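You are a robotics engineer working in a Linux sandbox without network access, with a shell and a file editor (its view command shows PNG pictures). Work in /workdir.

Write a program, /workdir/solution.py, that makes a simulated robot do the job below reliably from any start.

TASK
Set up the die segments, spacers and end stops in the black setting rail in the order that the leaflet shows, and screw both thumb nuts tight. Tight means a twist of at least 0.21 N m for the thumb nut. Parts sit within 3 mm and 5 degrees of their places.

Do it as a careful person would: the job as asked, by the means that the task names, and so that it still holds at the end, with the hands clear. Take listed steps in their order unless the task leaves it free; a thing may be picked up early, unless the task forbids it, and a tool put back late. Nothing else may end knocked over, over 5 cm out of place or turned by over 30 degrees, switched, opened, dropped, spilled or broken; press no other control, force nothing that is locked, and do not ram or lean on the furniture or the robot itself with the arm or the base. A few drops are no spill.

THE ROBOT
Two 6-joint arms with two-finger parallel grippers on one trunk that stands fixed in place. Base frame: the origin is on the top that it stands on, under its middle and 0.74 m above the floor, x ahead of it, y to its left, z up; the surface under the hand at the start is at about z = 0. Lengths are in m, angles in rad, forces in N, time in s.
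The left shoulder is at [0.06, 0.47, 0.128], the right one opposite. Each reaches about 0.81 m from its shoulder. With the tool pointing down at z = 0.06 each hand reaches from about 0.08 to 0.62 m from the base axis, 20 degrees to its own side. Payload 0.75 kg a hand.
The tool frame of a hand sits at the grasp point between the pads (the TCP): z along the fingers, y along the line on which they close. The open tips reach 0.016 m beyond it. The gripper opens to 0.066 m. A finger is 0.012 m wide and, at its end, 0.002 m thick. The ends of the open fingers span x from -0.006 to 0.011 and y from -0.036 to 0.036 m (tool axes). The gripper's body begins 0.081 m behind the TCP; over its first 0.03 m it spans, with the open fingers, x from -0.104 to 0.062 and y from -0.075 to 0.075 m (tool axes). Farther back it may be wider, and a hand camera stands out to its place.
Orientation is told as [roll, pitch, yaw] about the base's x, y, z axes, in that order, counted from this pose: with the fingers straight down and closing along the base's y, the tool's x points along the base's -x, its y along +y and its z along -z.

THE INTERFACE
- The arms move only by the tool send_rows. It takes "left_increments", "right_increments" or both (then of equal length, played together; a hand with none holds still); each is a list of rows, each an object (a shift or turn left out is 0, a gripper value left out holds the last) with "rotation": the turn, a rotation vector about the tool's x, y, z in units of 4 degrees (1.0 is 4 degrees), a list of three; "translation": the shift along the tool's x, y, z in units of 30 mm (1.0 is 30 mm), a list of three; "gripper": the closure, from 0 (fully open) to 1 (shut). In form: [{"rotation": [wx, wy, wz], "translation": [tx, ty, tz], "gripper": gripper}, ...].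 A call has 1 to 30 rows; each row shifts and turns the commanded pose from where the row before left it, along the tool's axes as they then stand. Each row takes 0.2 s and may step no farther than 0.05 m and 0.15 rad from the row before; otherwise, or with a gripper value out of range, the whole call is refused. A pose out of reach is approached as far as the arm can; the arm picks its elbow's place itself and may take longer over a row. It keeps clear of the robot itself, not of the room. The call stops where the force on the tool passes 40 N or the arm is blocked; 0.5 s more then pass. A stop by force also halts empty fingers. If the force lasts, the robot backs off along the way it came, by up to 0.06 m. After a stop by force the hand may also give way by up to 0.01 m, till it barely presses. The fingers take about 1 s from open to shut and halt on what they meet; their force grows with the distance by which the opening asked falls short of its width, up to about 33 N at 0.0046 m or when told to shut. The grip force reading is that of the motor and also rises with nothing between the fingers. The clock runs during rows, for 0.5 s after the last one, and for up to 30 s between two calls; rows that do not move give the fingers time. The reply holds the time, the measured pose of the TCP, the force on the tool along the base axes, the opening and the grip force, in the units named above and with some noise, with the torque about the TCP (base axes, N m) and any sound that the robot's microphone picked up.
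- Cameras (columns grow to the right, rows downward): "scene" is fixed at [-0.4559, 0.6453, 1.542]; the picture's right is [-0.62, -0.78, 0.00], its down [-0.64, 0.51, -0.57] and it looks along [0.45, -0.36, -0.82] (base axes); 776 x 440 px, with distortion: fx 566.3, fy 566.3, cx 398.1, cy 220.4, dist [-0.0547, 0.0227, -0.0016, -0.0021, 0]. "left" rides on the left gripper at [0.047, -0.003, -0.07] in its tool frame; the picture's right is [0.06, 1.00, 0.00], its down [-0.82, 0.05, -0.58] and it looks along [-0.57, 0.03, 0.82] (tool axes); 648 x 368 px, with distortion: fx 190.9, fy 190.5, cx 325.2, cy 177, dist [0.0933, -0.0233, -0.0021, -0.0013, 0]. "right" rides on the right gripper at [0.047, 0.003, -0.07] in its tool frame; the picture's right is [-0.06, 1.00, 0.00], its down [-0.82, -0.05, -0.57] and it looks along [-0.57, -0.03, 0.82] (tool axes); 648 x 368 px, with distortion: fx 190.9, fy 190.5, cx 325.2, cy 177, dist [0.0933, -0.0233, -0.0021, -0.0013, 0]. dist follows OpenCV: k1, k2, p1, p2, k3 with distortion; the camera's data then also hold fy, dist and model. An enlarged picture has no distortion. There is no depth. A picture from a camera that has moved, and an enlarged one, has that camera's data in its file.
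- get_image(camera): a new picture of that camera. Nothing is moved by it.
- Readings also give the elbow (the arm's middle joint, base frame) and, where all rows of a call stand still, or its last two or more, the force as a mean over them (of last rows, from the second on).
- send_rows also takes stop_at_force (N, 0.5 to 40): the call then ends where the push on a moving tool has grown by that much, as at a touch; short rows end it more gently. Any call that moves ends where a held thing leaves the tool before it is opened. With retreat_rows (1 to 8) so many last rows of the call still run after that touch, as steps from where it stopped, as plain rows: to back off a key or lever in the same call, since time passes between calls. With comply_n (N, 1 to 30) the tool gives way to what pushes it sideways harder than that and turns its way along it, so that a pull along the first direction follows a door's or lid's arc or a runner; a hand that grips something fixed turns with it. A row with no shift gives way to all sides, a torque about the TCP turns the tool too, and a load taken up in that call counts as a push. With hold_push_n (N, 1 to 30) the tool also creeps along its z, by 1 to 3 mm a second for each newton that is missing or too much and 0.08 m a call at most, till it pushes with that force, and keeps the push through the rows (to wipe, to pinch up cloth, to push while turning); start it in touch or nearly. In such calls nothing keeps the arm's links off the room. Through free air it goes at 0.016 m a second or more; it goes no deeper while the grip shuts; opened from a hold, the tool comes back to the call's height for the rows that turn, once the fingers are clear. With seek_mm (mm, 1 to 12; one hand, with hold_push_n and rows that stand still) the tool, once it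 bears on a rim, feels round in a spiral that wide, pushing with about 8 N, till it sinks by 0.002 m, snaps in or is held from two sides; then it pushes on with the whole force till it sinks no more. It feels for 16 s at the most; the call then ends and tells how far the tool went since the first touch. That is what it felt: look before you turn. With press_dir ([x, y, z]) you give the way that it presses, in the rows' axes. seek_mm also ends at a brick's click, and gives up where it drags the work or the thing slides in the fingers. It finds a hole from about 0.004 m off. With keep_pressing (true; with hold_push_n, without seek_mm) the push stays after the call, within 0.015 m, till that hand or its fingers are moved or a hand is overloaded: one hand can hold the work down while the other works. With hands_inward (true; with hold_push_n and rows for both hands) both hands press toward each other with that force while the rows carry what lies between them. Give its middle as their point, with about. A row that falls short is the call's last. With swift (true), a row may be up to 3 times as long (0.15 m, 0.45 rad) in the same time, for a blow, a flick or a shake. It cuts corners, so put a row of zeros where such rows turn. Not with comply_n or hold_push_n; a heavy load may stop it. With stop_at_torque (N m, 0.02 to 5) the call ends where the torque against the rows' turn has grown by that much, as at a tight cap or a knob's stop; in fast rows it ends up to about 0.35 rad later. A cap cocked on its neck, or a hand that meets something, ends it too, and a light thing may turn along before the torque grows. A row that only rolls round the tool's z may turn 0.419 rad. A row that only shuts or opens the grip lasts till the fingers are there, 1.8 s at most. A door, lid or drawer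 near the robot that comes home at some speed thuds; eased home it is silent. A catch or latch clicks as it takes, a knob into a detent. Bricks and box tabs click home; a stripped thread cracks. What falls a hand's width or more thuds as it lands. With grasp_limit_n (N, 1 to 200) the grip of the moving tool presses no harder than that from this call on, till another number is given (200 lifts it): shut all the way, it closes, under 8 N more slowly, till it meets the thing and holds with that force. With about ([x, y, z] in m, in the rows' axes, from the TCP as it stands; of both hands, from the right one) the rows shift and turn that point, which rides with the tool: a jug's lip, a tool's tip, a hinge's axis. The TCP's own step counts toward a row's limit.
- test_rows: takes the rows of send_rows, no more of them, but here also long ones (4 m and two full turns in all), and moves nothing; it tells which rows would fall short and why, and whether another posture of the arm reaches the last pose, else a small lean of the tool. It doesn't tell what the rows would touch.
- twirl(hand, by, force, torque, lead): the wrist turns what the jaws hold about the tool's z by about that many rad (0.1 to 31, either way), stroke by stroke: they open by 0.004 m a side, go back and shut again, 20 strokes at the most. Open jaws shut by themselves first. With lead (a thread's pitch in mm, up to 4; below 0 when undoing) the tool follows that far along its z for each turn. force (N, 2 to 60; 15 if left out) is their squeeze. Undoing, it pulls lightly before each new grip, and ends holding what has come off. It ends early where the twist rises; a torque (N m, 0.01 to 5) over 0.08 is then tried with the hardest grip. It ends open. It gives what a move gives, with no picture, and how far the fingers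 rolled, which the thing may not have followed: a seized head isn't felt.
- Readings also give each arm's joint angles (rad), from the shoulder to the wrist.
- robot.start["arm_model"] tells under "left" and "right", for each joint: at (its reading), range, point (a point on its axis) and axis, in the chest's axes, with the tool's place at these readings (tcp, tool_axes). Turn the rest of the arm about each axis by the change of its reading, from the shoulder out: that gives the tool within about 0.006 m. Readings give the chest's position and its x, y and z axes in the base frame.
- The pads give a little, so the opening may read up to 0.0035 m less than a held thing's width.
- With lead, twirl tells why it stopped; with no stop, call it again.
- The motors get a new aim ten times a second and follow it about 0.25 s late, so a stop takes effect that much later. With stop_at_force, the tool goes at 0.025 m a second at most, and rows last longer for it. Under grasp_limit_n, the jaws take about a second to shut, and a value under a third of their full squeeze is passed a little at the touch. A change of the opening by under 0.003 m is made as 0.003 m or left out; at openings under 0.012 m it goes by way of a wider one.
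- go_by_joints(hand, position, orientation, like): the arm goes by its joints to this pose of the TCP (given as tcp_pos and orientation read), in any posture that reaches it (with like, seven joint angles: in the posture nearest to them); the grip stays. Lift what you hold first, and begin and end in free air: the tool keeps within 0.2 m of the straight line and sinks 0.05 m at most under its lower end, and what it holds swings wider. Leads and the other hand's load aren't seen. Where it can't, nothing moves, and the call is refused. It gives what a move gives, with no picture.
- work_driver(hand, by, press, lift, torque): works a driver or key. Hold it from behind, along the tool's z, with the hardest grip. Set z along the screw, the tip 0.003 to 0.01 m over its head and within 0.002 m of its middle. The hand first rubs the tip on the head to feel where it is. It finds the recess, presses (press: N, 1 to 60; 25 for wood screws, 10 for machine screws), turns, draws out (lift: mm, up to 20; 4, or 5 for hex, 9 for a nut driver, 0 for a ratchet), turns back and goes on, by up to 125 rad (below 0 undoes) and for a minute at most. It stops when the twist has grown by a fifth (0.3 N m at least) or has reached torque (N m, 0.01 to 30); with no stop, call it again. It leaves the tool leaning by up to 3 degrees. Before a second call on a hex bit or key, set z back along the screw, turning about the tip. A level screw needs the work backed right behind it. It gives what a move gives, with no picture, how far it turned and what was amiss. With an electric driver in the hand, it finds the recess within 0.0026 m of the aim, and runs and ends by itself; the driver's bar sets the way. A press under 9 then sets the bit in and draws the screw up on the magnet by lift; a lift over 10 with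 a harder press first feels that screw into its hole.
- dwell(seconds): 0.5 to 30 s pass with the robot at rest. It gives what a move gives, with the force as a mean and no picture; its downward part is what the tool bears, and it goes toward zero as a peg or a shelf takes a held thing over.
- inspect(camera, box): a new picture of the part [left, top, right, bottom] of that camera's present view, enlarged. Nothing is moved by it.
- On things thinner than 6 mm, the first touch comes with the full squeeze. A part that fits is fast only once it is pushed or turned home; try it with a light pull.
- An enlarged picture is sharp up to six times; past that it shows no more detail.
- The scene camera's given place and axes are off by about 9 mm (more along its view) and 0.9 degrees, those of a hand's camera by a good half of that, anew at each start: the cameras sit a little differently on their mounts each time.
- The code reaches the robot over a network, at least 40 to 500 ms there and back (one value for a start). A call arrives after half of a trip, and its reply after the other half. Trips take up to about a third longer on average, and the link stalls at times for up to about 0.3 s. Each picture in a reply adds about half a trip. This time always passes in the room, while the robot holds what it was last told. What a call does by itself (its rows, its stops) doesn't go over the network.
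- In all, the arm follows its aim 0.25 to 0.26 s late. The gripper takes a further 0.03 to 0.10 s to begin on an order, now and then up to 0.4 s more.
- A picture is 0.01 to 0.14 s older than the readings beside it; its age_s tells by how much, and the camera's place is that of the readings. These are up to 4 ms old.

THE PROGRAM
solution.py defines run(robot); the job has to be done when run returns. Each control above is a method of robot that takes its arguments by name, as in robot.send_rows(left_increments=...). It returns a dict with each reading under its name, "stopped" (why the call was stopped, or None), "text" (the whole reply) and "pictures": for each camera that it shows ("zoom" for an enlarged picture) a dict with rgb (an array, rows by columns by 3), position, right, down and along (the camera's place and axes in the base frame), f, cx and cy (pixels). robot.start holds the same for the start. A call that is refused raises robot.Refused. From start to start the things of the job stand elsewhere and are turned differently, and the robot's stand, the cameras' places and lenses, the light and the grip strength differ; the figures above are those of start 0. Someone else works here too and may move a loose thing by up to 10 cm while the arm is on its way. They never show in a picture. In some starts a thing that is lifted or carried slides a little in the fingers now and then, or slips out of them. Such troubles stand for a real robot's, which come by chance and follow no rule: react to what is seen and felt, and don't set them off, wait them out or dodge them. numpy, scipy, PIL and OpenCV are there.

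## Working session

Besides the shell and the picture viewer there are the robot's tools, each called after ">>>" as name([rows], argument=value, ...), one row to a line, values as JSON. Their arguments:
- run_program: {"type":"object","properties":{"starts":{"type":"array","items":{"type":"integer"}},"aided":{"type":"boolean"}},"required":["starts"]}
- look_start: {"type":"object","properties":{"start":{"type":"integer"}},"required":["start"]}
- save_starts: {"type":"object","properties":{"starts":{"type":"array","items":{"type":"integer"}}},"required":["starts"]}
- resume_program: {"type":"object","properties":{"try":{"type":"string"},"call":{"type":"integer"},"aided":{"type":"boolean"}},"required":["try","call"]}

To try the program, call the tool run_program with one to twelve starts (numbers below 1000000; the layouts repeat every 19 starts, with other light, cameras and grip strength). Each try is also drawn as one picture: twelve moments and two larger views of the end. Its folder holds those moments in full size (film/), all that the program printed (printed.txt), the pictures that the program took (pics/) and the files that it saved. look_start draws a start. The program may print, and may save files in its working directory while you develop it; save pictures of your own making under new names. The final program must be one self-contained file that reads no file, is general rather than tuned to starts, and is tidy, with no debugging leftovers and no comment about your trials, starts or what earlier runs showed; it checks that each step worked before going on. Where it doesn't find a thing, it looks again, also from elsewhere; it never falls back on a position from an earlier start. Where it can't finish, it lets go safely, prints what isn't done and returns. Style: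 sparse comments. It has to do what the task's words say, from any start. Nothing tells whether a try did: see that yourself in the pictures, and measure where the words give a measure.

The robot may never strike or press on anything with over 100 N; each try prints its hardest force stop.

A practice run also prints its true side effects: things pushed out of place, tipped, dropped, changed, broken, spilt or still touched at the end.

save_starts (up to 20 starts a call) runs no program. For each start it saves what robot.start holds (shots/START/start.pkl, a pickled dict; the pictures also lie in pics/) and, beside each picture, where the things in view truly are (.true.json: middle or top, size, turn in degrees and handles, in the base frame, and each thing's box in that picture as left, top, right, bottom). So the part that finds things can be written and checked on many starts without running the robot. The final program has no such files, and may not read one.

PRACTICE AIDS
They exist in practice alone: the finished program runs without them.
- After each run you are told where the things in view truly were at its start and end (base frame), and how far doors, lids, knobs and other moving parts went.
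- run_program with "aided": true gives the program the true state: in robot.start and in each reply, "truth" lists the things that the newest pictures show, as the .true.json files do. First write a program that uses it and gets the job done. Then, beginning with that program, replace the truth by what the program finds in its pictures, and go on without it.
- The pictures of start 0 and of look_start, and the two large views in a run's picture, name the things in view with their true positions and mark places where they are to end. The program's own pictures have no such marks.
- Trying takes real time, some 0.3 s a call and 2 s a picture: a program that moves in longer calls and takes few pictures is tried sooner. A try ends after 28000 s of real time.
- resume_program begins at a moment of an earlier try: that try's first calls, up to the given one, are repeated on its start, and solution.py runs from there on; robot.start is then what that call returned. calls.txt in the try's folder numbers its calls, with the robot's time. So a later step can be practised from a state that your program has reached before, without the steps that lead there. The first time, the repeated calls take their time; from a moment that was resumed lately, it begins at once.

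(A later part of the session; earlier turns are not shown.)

```bash
cd /workdir && cp w/final_053.py solution.py; for r in runs/063_*; do echo $r; grep -E " pass .* 33.50|TROUBLE|PLACED end|END" $r/log.txt | cut -c12-130; done
```

```text
runs/063_start410
    pass (0.2, 0) [0.1 0.6] 33.50 [0.4 -0.8 6.1] [0.7 -2.3 16.7]
    pass (0.2, 0) [-0.4 1.4] 33.50 [0.3 -0.4 6.] [-1.9 -2.3 18.7]
    pass (0.9, 0) [-0.5 2.2] 33.50 [0.3 -0.4 6.] [-2.2 -1.5 17.7]
    pass (-0.7, 0) [-1.6 2.5] 33.50 [0.5 -0.5 6.] [-0.2 -3. 17.1]
    pass (0, 0.7) [-1.6 2.5] 33.50 [0.1 -1.5 -0.] [-1.7 0.3 3.4]
  PLACED end stop [-1.1 0. 0.4]
    pass (0.2, 0) [0.1 0.2] 33.50 [-0.4 0. 0.4] [1.2 2.7 2.8]
  PLACED end stop [-1.1 -0.7 0.8]
END []
runs/063_start540
    pass (0.2, 0) [-0.5 0.4] 33.50 [0.5 -0.7 0.7] [0.3 -1.2 3.4]
  PLACED end stop [-0.9 0.2 -0.1]
    pass (0.2, 0) [0.2 -0.5] 33.50 [-0.4 0.5 0.9] [4.2 2.1 3.5]
  PLACED end stop [-0.7 -0.3 0.3]
END []
runs/063_start544
    pass (0.2, 0) [-0.9 0.5] 33.50 [-0. -0.1 -0.6] [-0.2 -1.9 2.2]
  PLACED end stop [-0.2 0.1 0.5]
    pass (0.2, 0) [0.4 -0.6] 33.50 [1.2 1.4 10.] [-2.1 -3.1 18.3]
    pass (0.2, 0) [-1.5 -1.2] 33.50 [1.3 1.6 9.6] [-2.5 -5. 21.5]
    pass (0.9, 0) [-2.5 -1.4] 33.50 [0.7 0.9 9.7] [-1.1 -6.5 21.4]
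    pass (-0.7, 0) [-2.5 -2.1] 33.50 [-0.5 1.5 5.5] [3.2 -2.5 17.2]
    pass (0, 0.7) [-1.4 -1.9] 33.50 [-1. -0.3 -0.2] [0.8 -1.1 3.2]
  PLACED end stop [-0.3 0.1 0.4]
END []
runs/063_start547
    pass (0.2, 0) [0.1 -0.1] 33.50 [0.9 0.1 -0.3] [-0.4 -0.8 1.4]
  PLACED end stop [-0.4 0.3 0.3]
    pass (0.2, 0) [0.3 0.2] 33.50 [-0.4 0.4 0.8] [1.5 0.2 1.9]
  PLACED end stop [-1.8 0.4 0.6]
END []
```

```bash
cd /workdir && ls w w/src && cmp solution.py w/final_053.py && echo same; diff -r w/src_053 w/src
```

```text
w:
005_start2.cam
005_start2.cam2
005_start3.cam
005_start3.cam2
D.pkl
a507.png
base.py
c1.py
c2.py
d1.py
dev.py
e1.py
e2.py
e3.py
ed.py
extra_drop.py
f1.py
f2.py
f3.py
f4.py
fin.py
final.py
final_043.py
final_044.py
final_046.py
final_047.py
final_051.py
final_053.py
fr.py
g.png
g1.png
geo.py
grid.py
h.png
k1.py
k2.py
k3.py
kin.pkl
lf.sh
lg.py
lib.py
m0.png
m1.png
m1.py
m2.png
m3.png
mk.sh
mont.py
o0.txt
o1
o1.txt
o2
p1.py
plot.py
prof
pv.py
q1.py
q2.py
q3.py
q4.py
q5.py
q6.py
q7.py
q8.py
q9.py
r1.py
r10.py
r11.py
r12.py
r13.py
r14.py
r15.py
r16.py
r17.py
r2.py
r3.py
r4.py
r5.py
r6.py
r7.py
r8.py
r9.py
ref.pkl
s1.py
s2.py
s3.py
s4.py
s5.py
sheet.png
sheet.py
sm.py
src
src_012
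src_019
src_023
src_031
src_036
src_044
src_047
src_051
src_053
t1.py
t10.py
t11.py
t2.py
t3.py
t308.py
t4.py
t5.py
t6.py
t7.py
t8.py
t9.py
t_survey.py
top.txt
tr.py
v1.py
v2.py
vv.py

w/src:
a_geom.py
b_shapes.py
c_vision.py
d_find.py
e_arm.py
g_cal.py
h_plan.py
i_bench.py
j_job.py
same
diff -r w/src_053/j_job.py w/src/j_job.py
227a228,242
>     def ease_down(self, arm, home):
>         """Lowers an end stop past the dies' tops and the end of the stud's thread, lifting it where it catches."""
>         lead = np.zeros(2)
>         for aim in ((0.2, 0), (0.2, 0), (0.9, 0), (-0.7, 0), (0, 0.7), (0, -0.7), (1.6, 0), (0, 0)):
>             for height in (52, 42, 33.5):
>                 arm.glide(pose((*(aim + lead), height)) @ home @ inv(arm.held.T), pace=4, free=False)
>                 offset = (arm.tool @ arm.held.T - home)[:3, 3] - (*aim, height)
>                 log('    pass', aim, lead, height, offset, arm.force)  #D
>                 if offset[2] > 3.5:
>                     break
>                 lead = np.clip(lead - 0.6 * offset[:2], -2.5, 2.5)
>             else:
>                 return
>         raise Failed("the end stop catches on its way down the stud")
> 
246a262,263
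>         if shape is STOP:
>             self.ease_down(arm, home)
```

```bash
cd /workdir && cat w/src/j_job.py
```

```text
# ---------------------------------------------------------------- the job

LEAFLET_ORDER = (("yellow", (40, 15, 25)), ("blue", (25, 40, 15)), ("green", (15, 25, 40)))
PLAY, SLOT_LEAD, JOINT_GAP, STUD_PLAY = 1.9, 5.0, 0.3, 0.8
THREAD_LENGTH, STROKE, TWIST_AIMED, TWIST_NEEDED = 8.0, 5.4, 0.38, 0.29


class Place:
    """Where a part belongs, by how much to its right it is aimed, and how much room it has on that side."""

    def __init__(self, shape, x, z, bias=0.0, room=np.inf):
        self.shape, self.T, self.bias, self.room = shape, pose((x, 0, z)), bias, room
        self.tight = shape is not NUT

    def error(self, part):
        """The part's offset from this place, and its angle to it."""
        flips = [pose(R=turn(z=yaw)) for yaw in (0, np.pi)]
        angle = np.arccos(min(part.T[2, 2], 1)) if self.shape is NUT else norm(rotvec(part.T @ flips)).min()
        return part.middle - at(self.T, self.shape.middle), angle

    def nearly_holds(self, part):
        offset, angle = self.error(part)
        return part.shape is self.shape and (np.abs(offset) < (12, 2.5, 2.5)).all() and angle < 4.5 * DEG

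    def holds(self, part):
        return self.nearly_holds(part) and -PLAY < self.error(part)[0][0] < min(self.room, PLAY)


def lay_out(order):
    """The places in the rail, in the order in which the leaflet fills them."""
    row = []
    for colour, lengths in order:
        row += [SPACER] * bool(row) + [DIES[colour, length] for length in lengths]
    lengths = np.array([np.ptp(shape.bounds[:, 0]) for shape in row])
    middles = STOP.bounds[1, 0] - STUD_X + np.cumsum(lengths + JOINT_GAP) - lengths / 2
    rooms = STUD_PLAY + JOINT_GAP * np.arange(len(row))[::-1]
    left, right = ([Place(STOP, x, 20), Place(NUT, x, 74)] for x in (-STUD_X, STUD_X))
    return left + [Place(shape, x, 13, 0.5 * room - 0.8, room) for shape, x, room in zip(row, middles, rooms)] + right


def holds(arm):
    least, most = (grip_width(arm.held.shape, inv(arm.held.T), span) for span in (5, 14))
    return least - 4.5 < arm.opening < most + 2.5


def upended(stop, view):
    """Whether an end stop's dark feet show on the face that is taken for its top."""
    spots = at(stop.T, lattice([-14, -12, 12, 14], [-3, 0, 3], [STOP.bounds[1, 2]]))
    spots = spots[view.sees(spots, [stop])]
    return look_up(paints(view.rgb, view.table)["dark"], view.project(spots)).sum() > max(0.6 * len(spots), 6)


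def round_nut(arm, nut, roll):
    """The tool pose that puts the wrist's axis on a nut's."""
    q = arm.cal.joints(pose(nut.T[:3, 3] + 20.5 * EZ, DOWN) @ inv(arm.cal.flange(arm.q)) @ arm.tool)
    return arm.cal.tool(np.r_[q[:5], roll])


def twist_firmly(arm):
    """Turns on in small steps with the full grip; gives the twist that was held over two steps."""
    arm.shut()
    twists, reached = [0.0], 0.0
    while len(twists) < 8 and reached < TWIST_AIMED and twists[-1] > reached - 0.12 and arm.opening > 25:
        arm.roll(0.035)
        twists.append(arm.twist if arm.opening > 25 else 0.0)
        reached = max(reached, np.mean(twists[-2:]))
    log('  twists', *twists[1:], 'opening', arm.opening)  #D
    return reached


class Job(Bench):
    def __init__(self, robot):
        self.places = lay_out(LEAFLET_ORDER)
        super().__init__(robot, Counter(place.shape for place in self.places))
        self.tried, self.scene = [], np.zeros(3)

    def refit(self, part, views, slack=(3, 3, 0.7, 0.01, 0.01, 0.1)):
        """Measures a part afresh; tells whether it is still about where it was."""
        fit = Fit(part.shape, part.T, views, self.known(part), slack, (4, 2, 1, 0.6))
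        log_fit('refit', fit, part, views, self.known(part))  #D
        if fit.support > (0.4 if part.shape.colour == "dark" else 0.56) and fit.count > 40:
            part.T = fit.T
            return True
        return False

    def lose(self, part):
        self.parts.remove(part)
        self.scene = part.middle
        raise Failed(f"the {part.shape.name} is not where it was")

    def measure_held(self, arm):
        """Finds how the part sits in the fingers."""
        shape = arm.held.shape
        if not holds(arm):
            raise Failed(f"the {shape.name} is not properly in the fingers")
        guess = Body(shape, arm.tool @ arm.held.T)
        view = arm.photo(guess.middle, 0.85 * shape.radius + 5)
        tool = arm.cal.tool(view.q)
        guess, pad, fits = Body(shape, tool @ arm.held.T), at(tool, PAD_DEPTH * EZ), []
        for slid, tilt in itertools.product((0, 13), (0, 0.7, -0.7, 1.4, -1.4)):
            steps = lattice(spread(-6, 6, 1.5), [0], spread(-7.5, 9, 1.5), [0], tilt + spread(-0.36, 0.36, 0.04), [0])
            moves = backed_off(tool, -slid) @ [nudge(np.eye(4), step, PAD_DEPTH * EZ) for step in steps] @ inv(tool)
            fits += [Fit(shape, T, [view], (), (3, 0.5, 3, 0.02, 0.1, 0.02), (2, 1.2, 0.7, 0.4), pad, tool[:3, :3])
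                     for T in [guess.T] + best_poses(guess, moves, [view], 3.0, 3)]
            fit = max(fits, key=lambda fit: fit.support + 0.03 * (fit is fits[0]))
            if fit.support > 0.55:
                break
        log_fit('held', fit, guess, [view], (), tool)  #D
        if fit.support < 0.44:
            raise Failed(f"the {shape.name} is not seen in the fingers")
        if shape is STOP and upended(fit, view):
            log('  UPENDED')  #D
            fit.T = fit.T @ pose((STOP.bounds[1, 2] + FOOT_HEIGHT) * EZ, turn(x=np.pi))
        arm.held = Body(shape, inv(tool) @ fit.T)

    def opening_for(self, part, grip):
        """The opening that leaves the fingers most room on both sides."""
        width, obstacles = grip_width(part.shape, grip), self.obstacles(part)
        return width + max((24, 18, 14, 10, 7, 5), key=lambda extra: min(
            clearances(at(part.T @ grip, hand_cloud(width + extra)), obstacles).min(), 0.7 * extra))

    def take_hold(self, arm, part, grip, seat):
        self.scene = part.middle
        self.tried.append(part.T @ grip)
        self.travel(arm, above(arm, backed_off(part.T @ grip, 32)))
        for gone in self.vanished([arm.photo()]):
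            self.scene = gone.middle
            raise Failed(f"the {gone.shape.name} was moved")
        arm.open(self.opening_for(part, grip))
        arm.glide(backed_off(part.T @ grip, 32), pace=20)
        if not self.refit(part, [arm.photo(part.middle, part.shape.radius + 4)]):
            self.lose(part)
        tool = part.T @ grip
        arm.settle(backed_off(tool, 28), 16 * EZ, 1.5, 4)
        arm.glide(tool, pace=8)
        miss = arm.settle(tool, PAD_DEPTH * EZ, 1.0, 1.5, 6)
        if norm(miss) > 4:
            raise Failed(f"the fingers did not get round the {part.shape.name}")
        arm.shut()
        log('  gripped', arm.opening, grip_width(part.shape, seat))  #D
        self.parts.remove(part)
        arm.held = Body(part.shape, inv(seat))
        if not holds(arm):
            arm.open(self.opening_for(part, grip))
            arm.held = None
            raise Failed(f"the fingers missed the {part.shape.name}")
        arm.friction.forget(0.006)

    def release(self, arm):
        """Opens the fingers where the part stands; gives the part."""
        part = Body(arm.held.shape, arm.tool @ arm.held.T)
        arm.open(self.opening_for(part, inv(arm.held.T)))
        arm.held = None
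        arm.friction.forget(0.006)
        self.parts.append(part)
        return part

    def step_back(self, arm, part):
        """Draws the hand off a part and checks how it stands."""
        arm.glide(backed_off(arm.tool, 32))
        if not self.refit(part, [arm.photo(part.middle, part.shape.radius + 4)], (3, 3, 1, 0.03, 0.03, 0.1)):
            self.lose(part)

    def carry(self, arm, route):
        """Takes the held part to just over its destination, planning anew if it slides in the fingers."""
        self.rise(arm)
        self.measure_held(arm)
        for _ in range(3):
            T, home = route.destination(arm)
            log('  to', T[:3, 3], T[:3, 2], home)  #D
            gate = pose(SLOT_LEAD * (home and arm.held.shape not in (STOP, NUT)) * EX) @ T
            gate[2, 3] = {STOP: STUD_TOP + 10, NUT: STUD_TOP + 14}.get(arm.held.shape, 86) if home else T[2, 3] + 16
            self.scene, seat = T[:3, 3], arm.held.T
            self.travel(arm, above(arm, gate @ inv(seat)))
            arm.glide(gate @ inv(seat), pace=16)
            self.measure_held(arm)
            if norm(apart(inv(arm.held.T), inv(seat)) / (3, 3, 3, 0.09, 0.09, 0.09)) < 1:
                break
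        self.steer(arm, gate, 1.5 if home else 3, 4)
        return T, home

    def steer(self, arm, T, across, height, tries=8, free=True):
        return arm.settle(T @ inv(arm.held.T), arm.held.T[:3, 3], across, height, tries, free)

    def set_down(self, arm, T):
        self.steer(arm, pose(4 * EZ) @ T, 3, 1.5)
        for depth in (1.5, 3, 4.5):
            arm.glide(pose(-depth * EZ) @ T @ inv(arm.held.T), pace=3, free=False)
            if (arm.tool @ arm.held.T - T)[2, 3] < 0.3:
                break
        log('  set down', apart(arm.tool @ arm.held.T, T) / [1, 1, 1, DEG, DEG, DEG])  #D
        part = self.release(arm)
        part.T = pose((part.middle - at(T, part.shape.middle)) * (1, 1, 0)) @ T
        self.step_back(arm, part)

    def enter(self, arm, mouth):
        """Dips the held part lightly into an opening; tells whether it went in."""
        self.steer(arm, pose(3 * EZ) @ mouth, 0.6 if arm.held.shape in (STOP, NUT) else 1.1, 1.8)
        aim = np.array([0, 0, -2.0])
        for attempt in range(7):
            arm.glide(pose(aim) @ mouth @ inv(arm.held.T), pace=2, free=False)
            offset = (arm.tool @ arm.held.T - mouth)[:3, 3]
            log('    dip', offset, aim, arm.force)  #D
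            if offset[2] < -4 or norm(offset[:2]) > 4.5:
                return norm(offset[:2]) < 4.5
            if attempt > 2 and offset[2] > -1.2 and norm(offset[:2]) < 1:
                break
            aim = np.r_[np.clip(aim - 0.6 * offset, -3, 3)[:2], offset[2] - 4 - min(attempt, 2) / 2]
        return False

    def slide_home(self, arm, home):
        """Slides the held part along the slot to its place and lets go."""
        lead = 0.0
        for attempt in range(6):
            arm.glide(pose(lead * EX) @ home @ inv(arm.held.T), pace=4, free=False)
            miss = (home - arm.tool @ arm.held.T)[:3, 3]
            log('    settle', miss, lead)  #D
            if -1 < miss[0] < 0.7 and (miss[2] > -1.5 or attempt):
                break
            lead = np.clip(lead + 0.4 * miss[0], -3, 3)
        part = self.release(arm)
        part.T = pose(-miss[0] * EX) @ home
        self.step_back(arm, part)
        log('  PLACED', part.shape.name, part.middle - at(home, part.shape.middle))  #D

    def ease_down(self, arm, home):
        """Lowers an end stop past the dies' tops and the end of the stud's thread, lifting it where it catches."""
        lead = np.zeros(2)
        for aim in ((0.2, 0), (0.2, 0), (0.9, 0), (-0.7, 0), (0, 0.7), (0, -0.7), (1.6, 0), (0, 0)):
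            for height in (52, 42, 33.5):
                arm.glide(pose((*(aim + lead), height)) @ home @ inv(arm.held.T), pace=4, free=False)
                offset = (arm.tool @ arm.held.T - home)[:3, 3] - (*aim, height)
                log('    pass', aim, lead, height, offset, arm.force)  #D
                if offset[2] > 3.5:
                    break
                lead = np.clip(lead - 0.6 * offset[:2], -2.5, 2.5)
            else:
                return
        raise Failed("the end stop catches on its way down the stud")

    def insert(self, arm, home):
        """Lowers the held part into the rail's slot or over a stud."""
        shape = arm.held.shape
        on_stud = shape in (STOP, NUT)
        to_stud_top = (STUD_TOP - home[2, 3] - FOOT_HEIGHT * (shape is STOP)) * EZ
        mouth = pose(to_stud_top if on_stud else (SLOT_LEAD, 0, 15)) @ home
        inward = unit((arm.base - home[:3, 3]) * (1, 1, 0))
        ring = sorted(circle(1.3, 0, 7) + circle(2.2, 0, 9), key=lambda probe: norm(probe - 0.6 * inward))
        for probe in [0.5 * inward] + ring[:11] if on_stud else np.outer([0, 0, -1, 1, 0], EY):
            arm.glide(pose(probe + 6 * EZ) @ mouth @ inv(arm.held.T))
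            if self.enter(arm, pose(probe) @ mouth):
                break
            arm.glide(pose(12 * EZ) @ mouth @ inv(arm.held.T))
            self.measure_held(arm)
        else:
            raise Failed(f"the {shape.name} does not go in")
        if not on_stud:
            arm.glide(pose((3, 0, 1)) @ home @ inv(arm.held.T), pace=6, free=False)
            return self.slide_home(arm, home)
        if shape is STOP:
            self.ease_down(arm, home)
        rest = pose(THREAD_LENGTH * EZ if shape is NUT else 1.5 * STUD_PLAY * EX) @ home
        miss = self.steer(arm, pose(-EZ) @ rest, 3, 2.5, 4, False)
        if norm(miss[:2]) > 6 or (mouth - arm.tool @ arm.held.T)[2, 3] < 6:
            raise Failed(f"the {shape.name} is not on its stud")
        part = self.release(arm)
        part.T = rest
        self.step_back(arm, part)
        log('  PLACED', shape.name, part.T[:3, 3] - rest[:3, 3])  #D

    def nut_height(self, arm, nut):
        view = arm.photo(nut.middle, 24)
        T = best_poses(nut, np.array([pose(z * EZ) for z in spread(-6, 6, 0.5)]), [view], 3.0)[0]
        fit = Fit(NUT, T, [view], (), (1, 1, 3, 0.02, 0.02, 0.01), (2, 1, 0.5))
        log_fit('nut', fit, nut, [view], ())  #D
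        if fit.support < 0.45:
            self.lose(nut)
        return fit.T[2, 3]

    def surround(self, arm, nut, roll, across):
        """Centres the open fingers on a nut that is on its stud, and measures its height."""
        arm.open(44)
        arm.roll(roll - arm.q[5])
        axis = (inv(arm.tool) @ arm.cal.flange(arm.q))[:3, 3]
        if norm(arm.settle(round_nut(arm, nut, roll), axis, across, 1.6)) > 4:
            raise Failed("the fingers did not get round the thumb nut")
        nut.T = pose((*nut.T[:2, 3], self.nut_height(arm, nut)))

    def tighten(self, place, nut):
        """Runs a nut down its stud with a light grip, then twists it tight with a firm one."""
        self.scene, nut.T = nut.middle, pose((place.T[0, 3], 0, nut.T[2, 3]))
        arm = self.nearest_arm(nut)
        self.travel(arm, above(arm, round_nut(arm, nut, -STROKE / 2)))
        for _ in range(16):
            self.surround(arm, nut, -STROKE / 2, 1.3)
            left = nut.T[2, 3] - place.T[2, 3]
            squeeze, pace = (14, 0.4) if left > 2.2 else (22, 0.19)
            arm.shut(squeeze)
            stopped = arm.roll(STROKE, pace, stop_at_torque=0.15)
            log('  stroke', left, stopped, arm.q[5], arm.twist, arm.opening)  #D
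            twists = [0.0]
            while left < (2.5 if stopped else 0.5) and len(twists) < 6 and max(twists) < TWIST_AIMED:
                self.surround(arm, nut, arm.q[5] - np.pi * (arm.q[5] > 1), 0.8)
                twists.append(twist_firmly(arm))
            if max(twists) > TWIST_NEEDED:
                print(f"The thumb nut holds a twist of {max(twists):.2f} N m.")
                place.tight = True
                arm.open(44)
                return self.step_back(arm, nut)
        raise Failed("the thumb nut does not come tight")

    def worth_trying(self, arm, opening, tool, *onward):
        attempts = sum(norm(apart(tool, old) / (8, 8, 8, 0.3, 0.3, 0.3)) < 1 for old in self.tried)
        return attempts < 2 and arm.allows([above(arm, tool), tool, *onward], opening)

    def move(self, part, place, pickings=Route.pickings, due=True):
        """Takes a part one step on, to its place or to a spot for regripping; tells whether it could be gripped."""
        route = Route(self.arms, part.shape, pose(place.bias * EX) @ place.T, self.obstacles(part), due)
        for arm, grip, seat in itertools.islice(pickings(route, part.T), 60):
            if self.worth_trying(arm, self.opening_for(part, grip), part.T @ grip):
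                break
        else:
            return False
        log('  picking', *DEV['pick'])  #D
        self.take_hold(arm, part, grip, seat)
        if part.shape not in (STOP, NUT) and place.nearly_holds(part) and abs(grip[1, 1]) > 0.9:
            arm.held.T = inv(arm.tool) @ part.T
            self.slide_home(arm, pose((place.bias - place.error(part)[0][0]) * EX) @ part.T)
        else:
            T, home = self.carry(arm, route)
            (self.insert if home else self.set_down)(arm, T)
        return True

    def clear_round(self, part):
        """Sets aside the nearest of the later parts that crowd this one; tells whether there was one."""
        skin = at(part.T, part.shape.cloud)
        others = {other: later for later in self.unfinished() for other in self.loose_parts(later) if other is not part}
        gaps = {other: other.distance(skin).min() for other in others}
        crowding = [other for other in sorted(gaps, key=gaps.get) if gaps[other] < 50]
        return any(self.move(other, others[other], due=False) for other in crowding)

    def drag_free(self, part):
        """Drags a part that cannot be gripped towards free room."""
        arm, self.scene = self.nearest_arm(part), part.middle
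        for tool, way in drags(arm, part, self.obstacles(part)):
            if self.worth_trying(arm, 8, tool, pose(way) @ tool):
                break
        else:
            raise Failed(f"the {part.shape.name} cannot be reached")
        log('  DRAG', arm.side, tool[:3, 3], tool[:3, 2], way)  #D
        self.tried.append(tool)
        self.travel(arm, above(arm, tool))
        arm.open(8)
        arm.glide(pose(12 * EZ) @ tool)
        arm.settle(pose(5 * EZ) @ tool, 16 * EZ, 1.5, 2)
        arm.wipe(way)
        self.parts.remove(part)
        self.look_again()

    def fill(self, place):
        part = min(self.loose_parts(place), key=lambda part: (norm(place.error(part)[0]) > 25, part.middle[0]))
        log('FILL', place.shape.name, place.T[:3, 3], 'from', part.middle, 'up', part.T[:3, 2])  #D
        offset, angle = place.error(part)
        if part.shape is NUT and norm(offset[:2]) < 3 and offset[2] < THREAD_LENGTH + 3 and angle < 0.3:
            self.tighten(place, part)
        elif not (self.move(part, place) or self.clear_round(part) or self.move(part, place, Route.cramped_pickings)):
            self.drag_free(part)

    def put_aside(self, arm):
        self.rise(arm)
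        spot = min(free_spots(self.arms, self.obstacles()), key=lambda spot: abs(norm(spot - arm.base) - 380))
        tool = arm.eased(pose(spot + 60 * EZ, arm.tool[:3, :3]))
        self.travel(arm, above(arm, tool))
        points = at(tool, np.r_[hand_cloud(FULL_OPENING), at(arm.held.T, arm.held.shape.cloud)])
        with suppress(Failed):
            arm.glide(pose((2 - points[:, 2].min()) * EZ) @ tool, pace=5, free=False, stop_at_force=25)

    def empty_hands(self):
        """Puts down on the table whatever is still held after a mishap, or lets go of it if it is stuck."""
        for arm in self.arms:
            arm.friction = Friction()
            if arm.held and arm.opening > 6:
                succeeds(partial(self.put_aside, arm), 3)
            if arm.held:
                arm.held, self.scene = None, arm.tool[:3, 3]
                arm.open()
            elif arm.opening < 40:
                arm.open(arm.opening + 12)
            self.rise(arm)

    def look_again(self):
        self.search(self.look_round(np.r_[self.scene[:2], 30]))
        if self.missing():
            self.search(self.survey())

    def audit(self):
        """Measures all that stands in the rail afresh."""
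        views = [view for x in (-125, -42, 42, 125) for view in self.look_round(np.array([x, 0, 55.0]), 1)]
        together_or_singly = [views[1::2]] + [[view] for view in views[1::2]]
        for part in [part for part in self.parts if any(place.holds(part) for place in self.places)]:
            if not any(self.refit(part, some, (2, 1, 1, 0.03, 0.03, 0.03)) for some in together_or_singly):
                self.lose(part)
        log('  AUDIT', np.array([min((place.error(part)[0][0] for part in self.parts if part.shape is place.shape), key=abs) for place in self.places]))  #D

    def unfinished(self):
        return [place for place in self.places if not (place.tight and any(map(place.holds, self.parts)))]

    def loose_parts(self, place):
        return [part for part in self.parts if part.shape is place.shape
                and not any(other.nearly_holds(part) for other in self.places if other is not place)]

    def work(self):
        """Fills the places in turn, with an audit before the row is closed and one at the end."""
        troubled, audited, fewest, patience = False, False, np.inf, 1
        while patience > 0:
            checkpoint(self)  #D
            due = self.unfinished()
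            if len(due) < fewest:
                fewest, patience, self.tried = len(due), 30, []
            patience -= 1
            try:
                if troubled:
                    self.empty_hands()
                    self.look_again()
                    troubled = False
                elif due in ([], self.places[-2:]) and not audited:
                    self.audit()
                    audited = True
                elif not due:
                    return
                elif self.loose_parts(due[0]):
                    audited = False
                    self.fill(due[0])
                else:
                    print(f"Looking again: the {due[0].shape.name} has not been found")
                    self.search(self.survey(), 6)
                    patience -= 9
            except MISHAPS as trouble:
                log('TROUBLE', trouble)  #D
                print(f"Looking again: {trouble}")
                troubled = True
        raise Failed("no more headway is made")

    def wind_up(self):
        self.empty_hands()
        for arm in self.arms:
            self.park(arm)


def succeeds(step, attempts):
    for _ in range(attempts):
        try:
            step()
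            return True
        except MISHAPS as trouble:
            log('TROUBLE', trouble)  #D
            print(f"Broken off: {trouble}")
    return False


def run(robot):
    cv2.setNumThreads(1)
    job = Job(robot)
    if succeeds(job.explore, 3):
        succeeds(job.work, 1)
        succeeds(job.wind_up, 3)
    for place in job.unfinished():
        print(f"Not done: item {job.places.index(place) + 1} of {len(job.places)}, the {place.shape.name}")
    if not job.unfinished():
        print("All parts are in their places and both thumb nuts are tight.")
```

```bash
cd /workdir && cat w/src/e_arm.py; cat w/fin.py; cat w/mk.sh; wc -l solution.py
```

```text
# ---------------------------------------------------------------- the arms

UPPER_ARM, FOREARM, HAND = np.array([59.55, 0, 300]), 300.0, 199.7
DOWN = np.diag([-1.0, 1, -1])
JOINT_LOW = np.array([-2.0, -1.5, 0.52, -1.5, 0.3, -2.85])
JOINT_HIGH = np.array([2.0, 1.18, 2.9, 1.5, 2.12, 2.85])
FULL_OPENING = 66.0
UPPER_LINK = Shape("upper arm").box((-30, 30), (-45, 45), (0, 300)).box((-30, 90), (-45, 45), (260, 335))
LOWER_LINK = Shape("forearm").box((-30, 30), (-40, 40), (0, 320))
PALM = Shape("palm").box((-40, 40), (-78, 78), (-125, -60)).box((-108, 35), (-35, 35), (-220, -100))
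HAND_BOUNDS = Shape("hand").box((-110, 68), (-78, 78), (-220, -78)).box((0, 68), (-28, 28), (-80, -56))


def chain(q):
    """Frames of the upper arm, forearm and flange, from the shoulder."""
    upper = pose(R=rot(q[0] * EZ) @ rot(q[1] * EY))
    lower = upper @ pose(UPPER_ARM, rot(q[2] * EY))
    wrist = lower @ pose(FOREARM * EZ, rot(q[3] * EZ) @ rot(q[4] * EY) @ rot(q[5] * EZ))
    return upper, lower, wrist @ pose(HAND * EZ)


def unchain(T):
    """Joint angles for flange poses; out of reach, the elbow comes out straight."""
    wrist = T[..., :3, 3] - HAND * T[..., :3, 2]
    upper, span = norm(UPPER_ARM), norm(wrist)
    heading, lean = np.arctan2(wrist[..., 1], wrist[..., 0]), np.arccos(wrist[..., 2] / span)
    back, ahead = np.arccos(np.clip([(upper ** 2 + span ** 2 - FOREARM ** 2) / (2 * upper * span),
                                     (FOREARM ** 2 + span ** 2 - upper ** 2) / (2 * FOREARM * span)], -1, 1))
    shoulder = lean - back - np.arctan2(UPPER_ARM[0], UPPER_ARM[2])
    M = Rotation.from_euler("ZY", np.stack([heading, lean + ahead], -1)).inv().as_matrix() @ T[..., :3, :3]
    return np.stack([heading, shoulder, lean + ahead - shoulder, np.arctan2(M[..., 1, 2], M[..., 0, 2]),
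                     np.arccos(np.clip(M[..., 2, 2], -1, 1)), np.arctan2(M[..., 2, 1], -M[..., 2, 0])], -1)


def bent(q, least):
    """The joint angles with the wrist drawn in until the elbow is bent that far: stretched out, it would lock."""
    return q + max(least - q[2], 0) * np.array([0, -0.5, 1, 0, -0.5, 0])


def arc(start, goal, pace=40.0, detour=(0, 0, 0)):
    """Joint angles on a way round the arm's base that does not wind up the wrist."""
    ends = []
    for q in (start, goal):
        T = pose(R=rot(-q[0] * EZ)) @ chain(q)[2]
        ends.append(np.r_[T[:3, 3], T[:3, 2], q[0], q[5]])

    def between(share):
        state = ends[0] + share * (ends[1] - ends[0])
        z = unit(state[3:6])
        x = unit(np.cross(EY, z))
        place = state[:3] + np.multiply(detour, 1 - (2 * share - 1) ** 4)
        q = unchain(pose(R=rot(state[6] * EZ)) @ pose(place, np.c_[x, np.cross(z, x), z]))
        q = bent(q, min(start[2], goal[2], 0.8))
        return np.r_[q[:4], min(q[4], JOINT_HIGH[4]), state[7]]

    knots = [chain(between(share))[2] for share in np.linspace(0, 1, 21)]
    steps = np.array([apart(b, a) for a, b in zip(knots, knots[1:])])
    rows = np.r_[0, np.maximum(norm(steps[:, :3]) / pace, norm(steps[:, 3:]) / 0.125).cumsum() + 1e-6]
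    speeds = np.r_[0.4, np.ones(int(rows[-1])), 0.5, 0.15]
    shares = np.interp(speeds.cumsum() / speeds.sum(), rows / rows[-1], np.linspace(0, 1, 21))
    return [between(share) for share in shares]


def row(start, step):
    shift, spin = step.reshape(2, 3) @ start[:3, :3]
    return {"translation": (shift / 30).tolist(), "rotation": (spin / (4 * DEG)).tolist()}


class Calibration:
    """Where an arm truly is: base pose, joint offsets, wrist sag, camera mount and fingers."""

    SLACK = np.r_[[40] * 3, 0.007, 0.007, 0.1, 0.01, 0.007, 0.007, 0.05, 0.05, 0.02,
                  [6] * 3, [0.01] * 3, 0.002, 0.002, [0.5] * 3]

    def __init__(self, base, mount):
        self.base0, self.mount0 = base, mount
        self.camera_in_tool = mount
        self.sightings = []
        self._adopt(np.zeros(len(self.SLACK)))

    def _adopt(self, x):
        self.x = x
        self.base = nudge(self.base0, x[:6], self.base0[:3, 3])
        self.mount = nudge(self.mount0, x[12:18], self.mount0[:3, 3])

    def rebase(self, base):
        self.base0 = base
        self._adopt(self.x)

    def _bend(self, q):
        slope = q[1] + q[2]
        roll = np.sin(slope) * np.sin(q[3]) * np.sin(q[4])
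        pitch = np.sin(slope) * np.cos(q[3]) * np.cos(q[4]) + np.cos(slope) * np.sin(q[4])
        return self.x[6:12] + (0, 0, 0, self.x[18] * roll, self.x[19] * pitch, 0)

    def _stretch(self, upper, lower):
        return pose(self.x[20] * upper[:3, 2] + self.x[21] * lower[:3, 2] + self.x[22] * upper[:3, 1])

    def flange(self, q):
        upper, lower, flange = chain(q + self._bend(q))
        return self.base @ self._stretch(upper, lower) @ flange

    def camera(self, q):
        return self.flange(q) @ self.mount

    def tool(self, q):
        return self.camera(q) @ inv(self.camera_in_tool)

    def joints(self, tool):
        flange = inv(self.base) @ tool @ self.camera_in_tool @ inv(self.mount)
        q = unchain(inv(self._stretch(*chain(unchain(flange))[:2])) @ flange)
        return q - self._bend(q - self.x[6:12])

    def add(self, view, fit):
        floor = np.diag([0.25 ** 2] * 3 + [0.001 ** 2] * 3)
        covariance = np.linalg.inv(fit.information + 1e-6 * np.eye(6)) + floor
        self.sightings.append((view.q, inv(fit.T) @ view.T, np.linalg.cholesky(np.linalg.inv(covariance)).T))

    def solve(self):
        qs, seen, weights = map(np.array, zip(*self.sightings))

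        def misses(scaled):
            self._adopt(scaled * self.SLACK)
            cameras = np.array([self.camera(q) for q in qs])
            turns = rotvec(cameras[:, :3, :3] @ seen[:, :3, :3].transpose(0, 2, 1))
            errors = (weights @ np.c_[cameras[:, :3, 3] - seen[:, :3, 3], turns][..., None])[..., 0]
            return np.r_[(errors / (1 + (errors ** 2).sum(1, keepdims=True) / 25) ** 0.25).ravel(), scaled]

        best = least_squares(misses, self.x / self.SLACK, method="lm", ftol=1e-4).x
        return norm(misses(best)[:-len(best)].reshape(-1, 6))

    def prune(self):
        """Drops the sightings that disagree with the rest; tells whether enough remain."""
        while len(self.sightings) >= 7:
            misses = self.solve()
            if misses.max() < 4.5:
                return True
            del self.sightings[misses.argmax()]
        return False


class Friction:
    """Learns by how much each joint's command has to lead it, either way."""

    def __init__(self):
        self.trim = np.zeros((6, 2))
        self.doubt = np.tile(np.diag([0.004 ** 2, 0.003 ** 2]), (6, 1, 1))

    def lead(self, q, way):
        load = max(5.1 * np.sin(q[1] + 0.2) + 3.5 * np.sin(q[1] + q[2]), 0)
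        middle = np.array([0, 0.002 - 0.0018 * load, 0, 0, 0, 0]) + self.trim[:, 0]
        half = np.array([0.0025, 0.006 + 0.0018 * load, 0.01, 0.004, 0.004, 0.003]) + self.trim[:, 1]
        return middle + way * np.maximum(half, 0.001)

    def forget(self, middle, half=0.0):
        self.doubt = self.doubt + np.diag([middle ** 2, half ** 2])

    def learn(self, way, shortfall):
        for j in np.flatnonzero(np.abs(way) > 0.9):
            terms = np.array([1, way[j]])
            gain = self.doubt[j] @ terms / (terms @ self.doubt[j] @ terms + 0.0025 ** 2)
            self.trim[j] = np.clip(self.trim[j] + gain * shortfall[j], (-0.035, -0.012), (0.035, 0.015))
            self.doubt[j] -= np.outer(gain, terms @ self.doubt[j])


class Arm:
    def __init__(self, robot, side):
        self.robot, self.side = robot, side
        self.sign = 1 if side == "left" else -1
        start = robot.start
        self.shoulder = pose(1000 * np.add(start["chest position"], start["arm_model"][side]["point"][1]))
        self.other = self.park = self.held = None
        self.friction = Friction()
        self.note(start)
        self.command, self.adrift = self.read, False
        self.lens, self.table = start["pictures"][side], np.full(3, 128.0)
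        self.cal = Calibration(self.shoulder, inv(self.read) @ View(self.lens).read)

    def note(self, reply):
        side = self.side
        if side + "_tcp_pos" in reply:
            self.read = pose(1000 * np.array(reply[side + "_tcp_pos"]), turn(*reply[side + "_orientation"]) @ DOWN)
            self.q = unchain(inv(self.shoulder) @ self.read)
            self.posture, self.opening = reply[side + "_joint angles"], 1000 * reply[side + "_gripper_width"]
            self.force = np.array(reply[side + "_wrist_force"])  #D
            self.twist = -self.read[:3, 2] @ reply[side + "_moment"]

    def call(self, control, **arguments):
        try:
            reply = getattr(self.robot, control)(**arguments)
        except self.robot.Refused as refusal:
            self.command, self.adrift = self.read, True
            raise Failed(f"{control} was refused: {refusal}") from None
        self.note(reply)
        self.other.note(reply)
        log_call(self, control, arguments, reply)  #D
        return reply

    @property
    def tool(self):
        return self.cal.tool(self.q)

    @property
    def base(self):
        return self.cal.base[:3, 3]

    def at_base(self, shape):
        return Body(shape, pose(self.base * (1, 1, 0)))

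    def strain(self, tools):
        """How awkward the tool poses are for the arm; infinite where it would be at a limit."""
        cal = self.cal
        q = unchain(inv(cal.base) @ tools @ cal.camera_in_tool @ inv(cal.mount)) - cal.x[6:12]
        cost = 2.5 * np.maximum(1 - q[..., 2], 0) + 2 * np.maximum(0.6 - q[..., 4], 0) + 0.4 * np.abs(q[..., 3])
        return np.where(((q > JOINT_LOW) & (q < JOINT_HIGH)).all(-1), cost + 0.02 * q[..., 5] ** 2, np.inf)

    def eased(self, tool):
        """The tool pose, leaning outward as far as the arm needs to reach it."""
        axis = unit(np.cross(tool[:3, 3] - self.base, EZ))
        while (q := self.cal.joints(tool))[2] < 0.65 or q[4] > 2.1 and tool[2, 2] < -0.5:
            tool = nudge(tool, np.r_[np.cross(axis, EZ), 0.02 * axis * (tool[2, 2] < -0.5)], tool[:3, 3])
        return tool

    def bodies(self):
        upper, lower, _ = chain(self.q)
        return [Body(UPPER_LINK, self.cal.base @ upper), Body(LOWER_LINK, self.cal.base @ lower),
                Body(PALM, self.tool), Body(make_fingers(round(self.opening)), self.tool, 3)]

    def send(self, rows, **options):
        """Plays rows; tells whether the torque stopped them. After a stop they count from the measured pose."""
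        for i in range(0, len(rows), 30):
            reply = self.call("send_rows", **{self.side + "_increments": rows[i:i + 30]}, **options)
            stopped = reply["stopped"] or ("out of reach" if "out of reach" in reply["text"] else None)
            if stopped:
                self.command, self.adrift = self.read, True
                self.friction.trim[:, 0] = 0
                self.friction.forget(0.006)
                if "stop_at_torque" in options and "torque" in stopped:
                    return True
                raise Failed(f"the {self.side} arm: {stopped}")
        return False

    def anchor(self):
        """States the commanded pose outright, since a stop leaves it known only roughly."""
        command = self.command
        angles = Rotation.from_matrix(command[:3, :3] @ DOWN).as_euler("xyz")
        with suppress(Failed):
            reply = self.call("go_by_joints", hand=self.side, position=(command[:3, 3] / 1000).tolist(),
                              orientation=angles.tolist(), like=self.posture)
            self.adrift = bool(reply["stopped"])
            command = self.read if self.adrift else command
        self.command = command
        log('  ANCHOR', self.side, self.adrift, apart(self.command, self.read) / [1, 1, 1, DEG, DEG, DEG])  #D

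    def play(self, commands, rest=0, opening=None, **options):
        """Sends the arm through these joint angles; slowly after a stop and where it is nearly stretched."""
        rows = []
        for q in commands:
            goal = self.shoulder @ chain(bent(q, 0.47))[2]
            step, elbow = apart(goal, self.command), unchain(inv(self.shoulder) @ self.command)[2]
            flex = abs(q[2] - elbow) / max(min(q[2], elbow) - 0.2, 0.2)
            count = int(max(norm(step[:3]) / (12 if self.adrift else 48), norm(step[3:]) / 0.145, flex / 0.22)) + 1
            for _ in range(count):
                rows.append(row(self.command, step / count))
                self.command = nudge(self.command, step / count, self.command[:3, 3])
            self.command = goal
        if opening is not None:
            rows = rows or [{}]
            rows[0]["gripper"] = float(np.clip(1 - opening / FULL_OPENING, 0, 1))
        self.send(rows + [{"translation": [0, 0, 0]}] * rest, **options)

    def allows(self, tools, opening):
        """Whether the robot would let the hand through these poses, and a little nearer to its base."""
        inward = (self.base - np.array(tools)[:, :3, 3]) * (1, 1, 0)
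        if norm(inward).min() > 190:
            return True
        if abs(self.opening - opening) > 3:
            self.open(opening)
        goals = [self.cal.joints(pose(5 * unit(way)) @ tool) for way, tool in zip(inward, tools)]
        path = [self.command] + [self.shoulder @ chain(q)[2] for q in arc(self.q, goals[0])[::4] + goals]
        rows = [row(start, apart(end, start)) for start, end in zip(path, path[1:])]
        return "would fall short" not in self.call("test_rows", **{self.side + "_increments": rows})["text"]

    def open(self, opening=FULL_OPENING):
        self.play([], opening=opening)

    def shut(self, force=200):
        self.play([], 1, opening=0, grasp_limit_n=force)

    def roll(self, angle, pace=0.4, **options):
        count = int(abs(angle) / pace) + 1
        self.command = self.command @ pose(R=turn(z=angle))
        return self.send([{"rotation": [0, 0, float(angle / count / (4 * DEG))]}] * count, **options)

    def follow(self, path, rest=0, free=True, **options):
        """Moves along joint goals, leading each joint by its friction."""
        commands, last = [], self.q
        for q in path:
            way = np.clip((q - last) / 0.0015, -1, 1)
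            commands.append(q + self.friction.lead(q, way))
            last = q
        travelled = min(np.abs(last - self.q).max(), 1)
        self.friction.forget(0.0007 + 0.003 * travelled, 0.0005 + 0.002 * travelled)
        self.play(commands, rest, **options)
        if free:
            self.friction.learn(way, last - self.q)

    def swing(self, goal, detour=(0, 0, 0)):
        if self.held:
            self.follow(arc(self.q, goal, 28, detour), 1)
        else:
            if self.adrift:
                self.anchor()
            self.follow(arc(self.q, goal, 40, detour), 1, opening=FULL_OPENING)

    def glide(self, *tools, pace=12.0, free=True, **options):
        """Moves the tool in straight lines."""
        path = []
        for start, end in zip((self.tool, *tools), tools):
            step = apart(end, start)
            count = int(max(norm(step[:3]) / pace, norm(step[3:]) / 0.08)) + 1
            path += [self.cal.joints(nudge(start, step * (i + 1) / count, start[:3, 3])) for i in range(count)]
        self.follow(path, int(len(path) > 1), free, **options)

    def wipe(self, way):
        """Sinks until the fingertips press lightly, and slides them along the way."""
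        self.glide(*[self.tool] * 5, pose(way) @ self.tool, pace=3, free=False,
                   hold_push_n=4, press_dir=(-self.command[2, :3]).tolist())
        self.command, self.adrift = self.read, True

    def settle(self, tool, point, across, height, tries=8, free=True):
        """Corrects until a point that rides with the tool is where the pose puts it; gives the miss."""
        for attempt in range(tries + 1):
            now = self.tool
            miss = at(tool, point) - at(now, point)
            log('    settle', miss, rotvec(tool @ inv(now)) / DEG, (self.cal.joints(tool) - self.q) * 1000, self.force)  #D
            near = max(norm(miss[:2]) / across, abs(miss[2]) / height) < 1 + 0.1 * attempt
            if attempt == tries or near and norm(rotvec(tool @ inv(now))) < 1.2 * DEG:
                return miss
            self.glide(tool, free=free)

    def photo(self, target=None, radius=50.0):
        """A picture of the hand's camera, enlarged round the target if there is one."""
        if target is None:
            view = View(self.call("get_image", camera=self.side)["pictures"][self.side])
            self.table = view.table_colour(self.table)
        else:
            lens = self.lens
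            local = at(inv(self.cal.camera(self.q)), target + radius * sphere(30))
            flat = np.clip(local[:, :2] / np.maximum(local[:, 2:], 10), (-1.5, -1), (1.5, 1))
            flat *= 1 + np.polyval([lens["dist"][1], lens["dist"][0], 0], (flat ** 2).sum(1))[:, None]
            uv, size = flat * lens["f"] + (lens["cx"], lens["cy"]), np.array(lens["rgb"].shape[1::-1])
            low = np.clip(uv.min(0), 0, size - 40)
            box = [int(v) for v in (*low, *np.clip(uv.max(0), low + 40, size))]
            view = View(self.call("inspect", camera=self.side, box=box)["pictures"]["zoom"])
        view.q = unchain(inv(self.shoulder) @ view.read @ inv(self.cal.mount0))
        view.table = self.table
        self.register(view)
        log_view(self, view)  #D
        return view

    def register(self, view):
        view.T = self.cal.camera(view.q)
        view.screens = [Body(make_fingers(round(self.opening)), self.cal.tool(view.q), 1.0),
                        Body(UPPER_LINK, self.cal.base @ chain(view.q)[0]), *self.other.bodies()]

    def find_fingers(self, views):
        """Measures where the camera sits relative to the open fingers."""
        fingers = make_fingers(FULL_OPENING)
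        for view in views:
            view.T, view.screens = self.cal.mount0, []
        shifts = np.array([pose(p) for p in lattice(*[spread(-16, 16, 1.6)] * 2, spread(-15, 15, 3))])
        guesses = best_poses(Body(fingers, pose(4 * EX)), shifts, views, 3.0, 3)
        fit = max((Fit(fingers, T, views, (), [10] * 3 + [0.01] * 3, (3, 1.5, 0.7, 0.4)) for T in guesses),
                  key=lambda fit: fit.support)
        self.cal.camera_in_tool = inv(fit.T) @ self.cal.mount0
        return fit.support


import glob,re
parts=[]
for f in sorted(glob.glob('/workdir/w/src/*.py')):
    s=''.join(l for l in open(f) if not l.rstrip().endswith('#D'))
    parts.append(s.strip('\n'))
s='\n\n\n'.join(parts)+'\n'
s=re.sub(r'\n{4,}','\n\n\n',s)
assert not re.search(r'\blog(_\w+)?\(|DEV|STEPS|checkpoint',s)
open('/workdir/solution.py','w').write(s); open('/workdir/w/final.py','w').write(s)
compile(s,'solution.py','exec'); print(s.count('\n'),'lines, longest',max(map(len,s.split('\n'))))
#!/bin/bash
# usage: mk.sh [steps] [resume checkpoint]
cd /workdir; cat w/src/*.py w/dev.py > solution.py
echo "STEPS=${1:-60}" >> solution.py
if [ -n "$2" ]; then echo "RESUME='/workdir/$2'" >> solution.py; else echo "RESUME=None" >> solution.py; fi
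[ -f w/extra.py ] && cat w/extra.py >> solution.py
python3 -c "import solution"
2060 solution.py
```

```bash
cd /workdir && ls -d */ | tail -5; ls -d */063* 063* 2>/dev/null; for d in $(find . -maxdepth 2 -type d -name '063_*'); do echo $d; grep -n '    pass' $d/printed.txt | cut -c1-150; done
```

```text
pics/
runs/
shots/
start0/
w/
runs/063_start410
runs/063_start540
runs/063_start544
runs/063_start547
./runs/063_start544
./runs/063_start410
./runs/063_start547
./runs/063_start540
```

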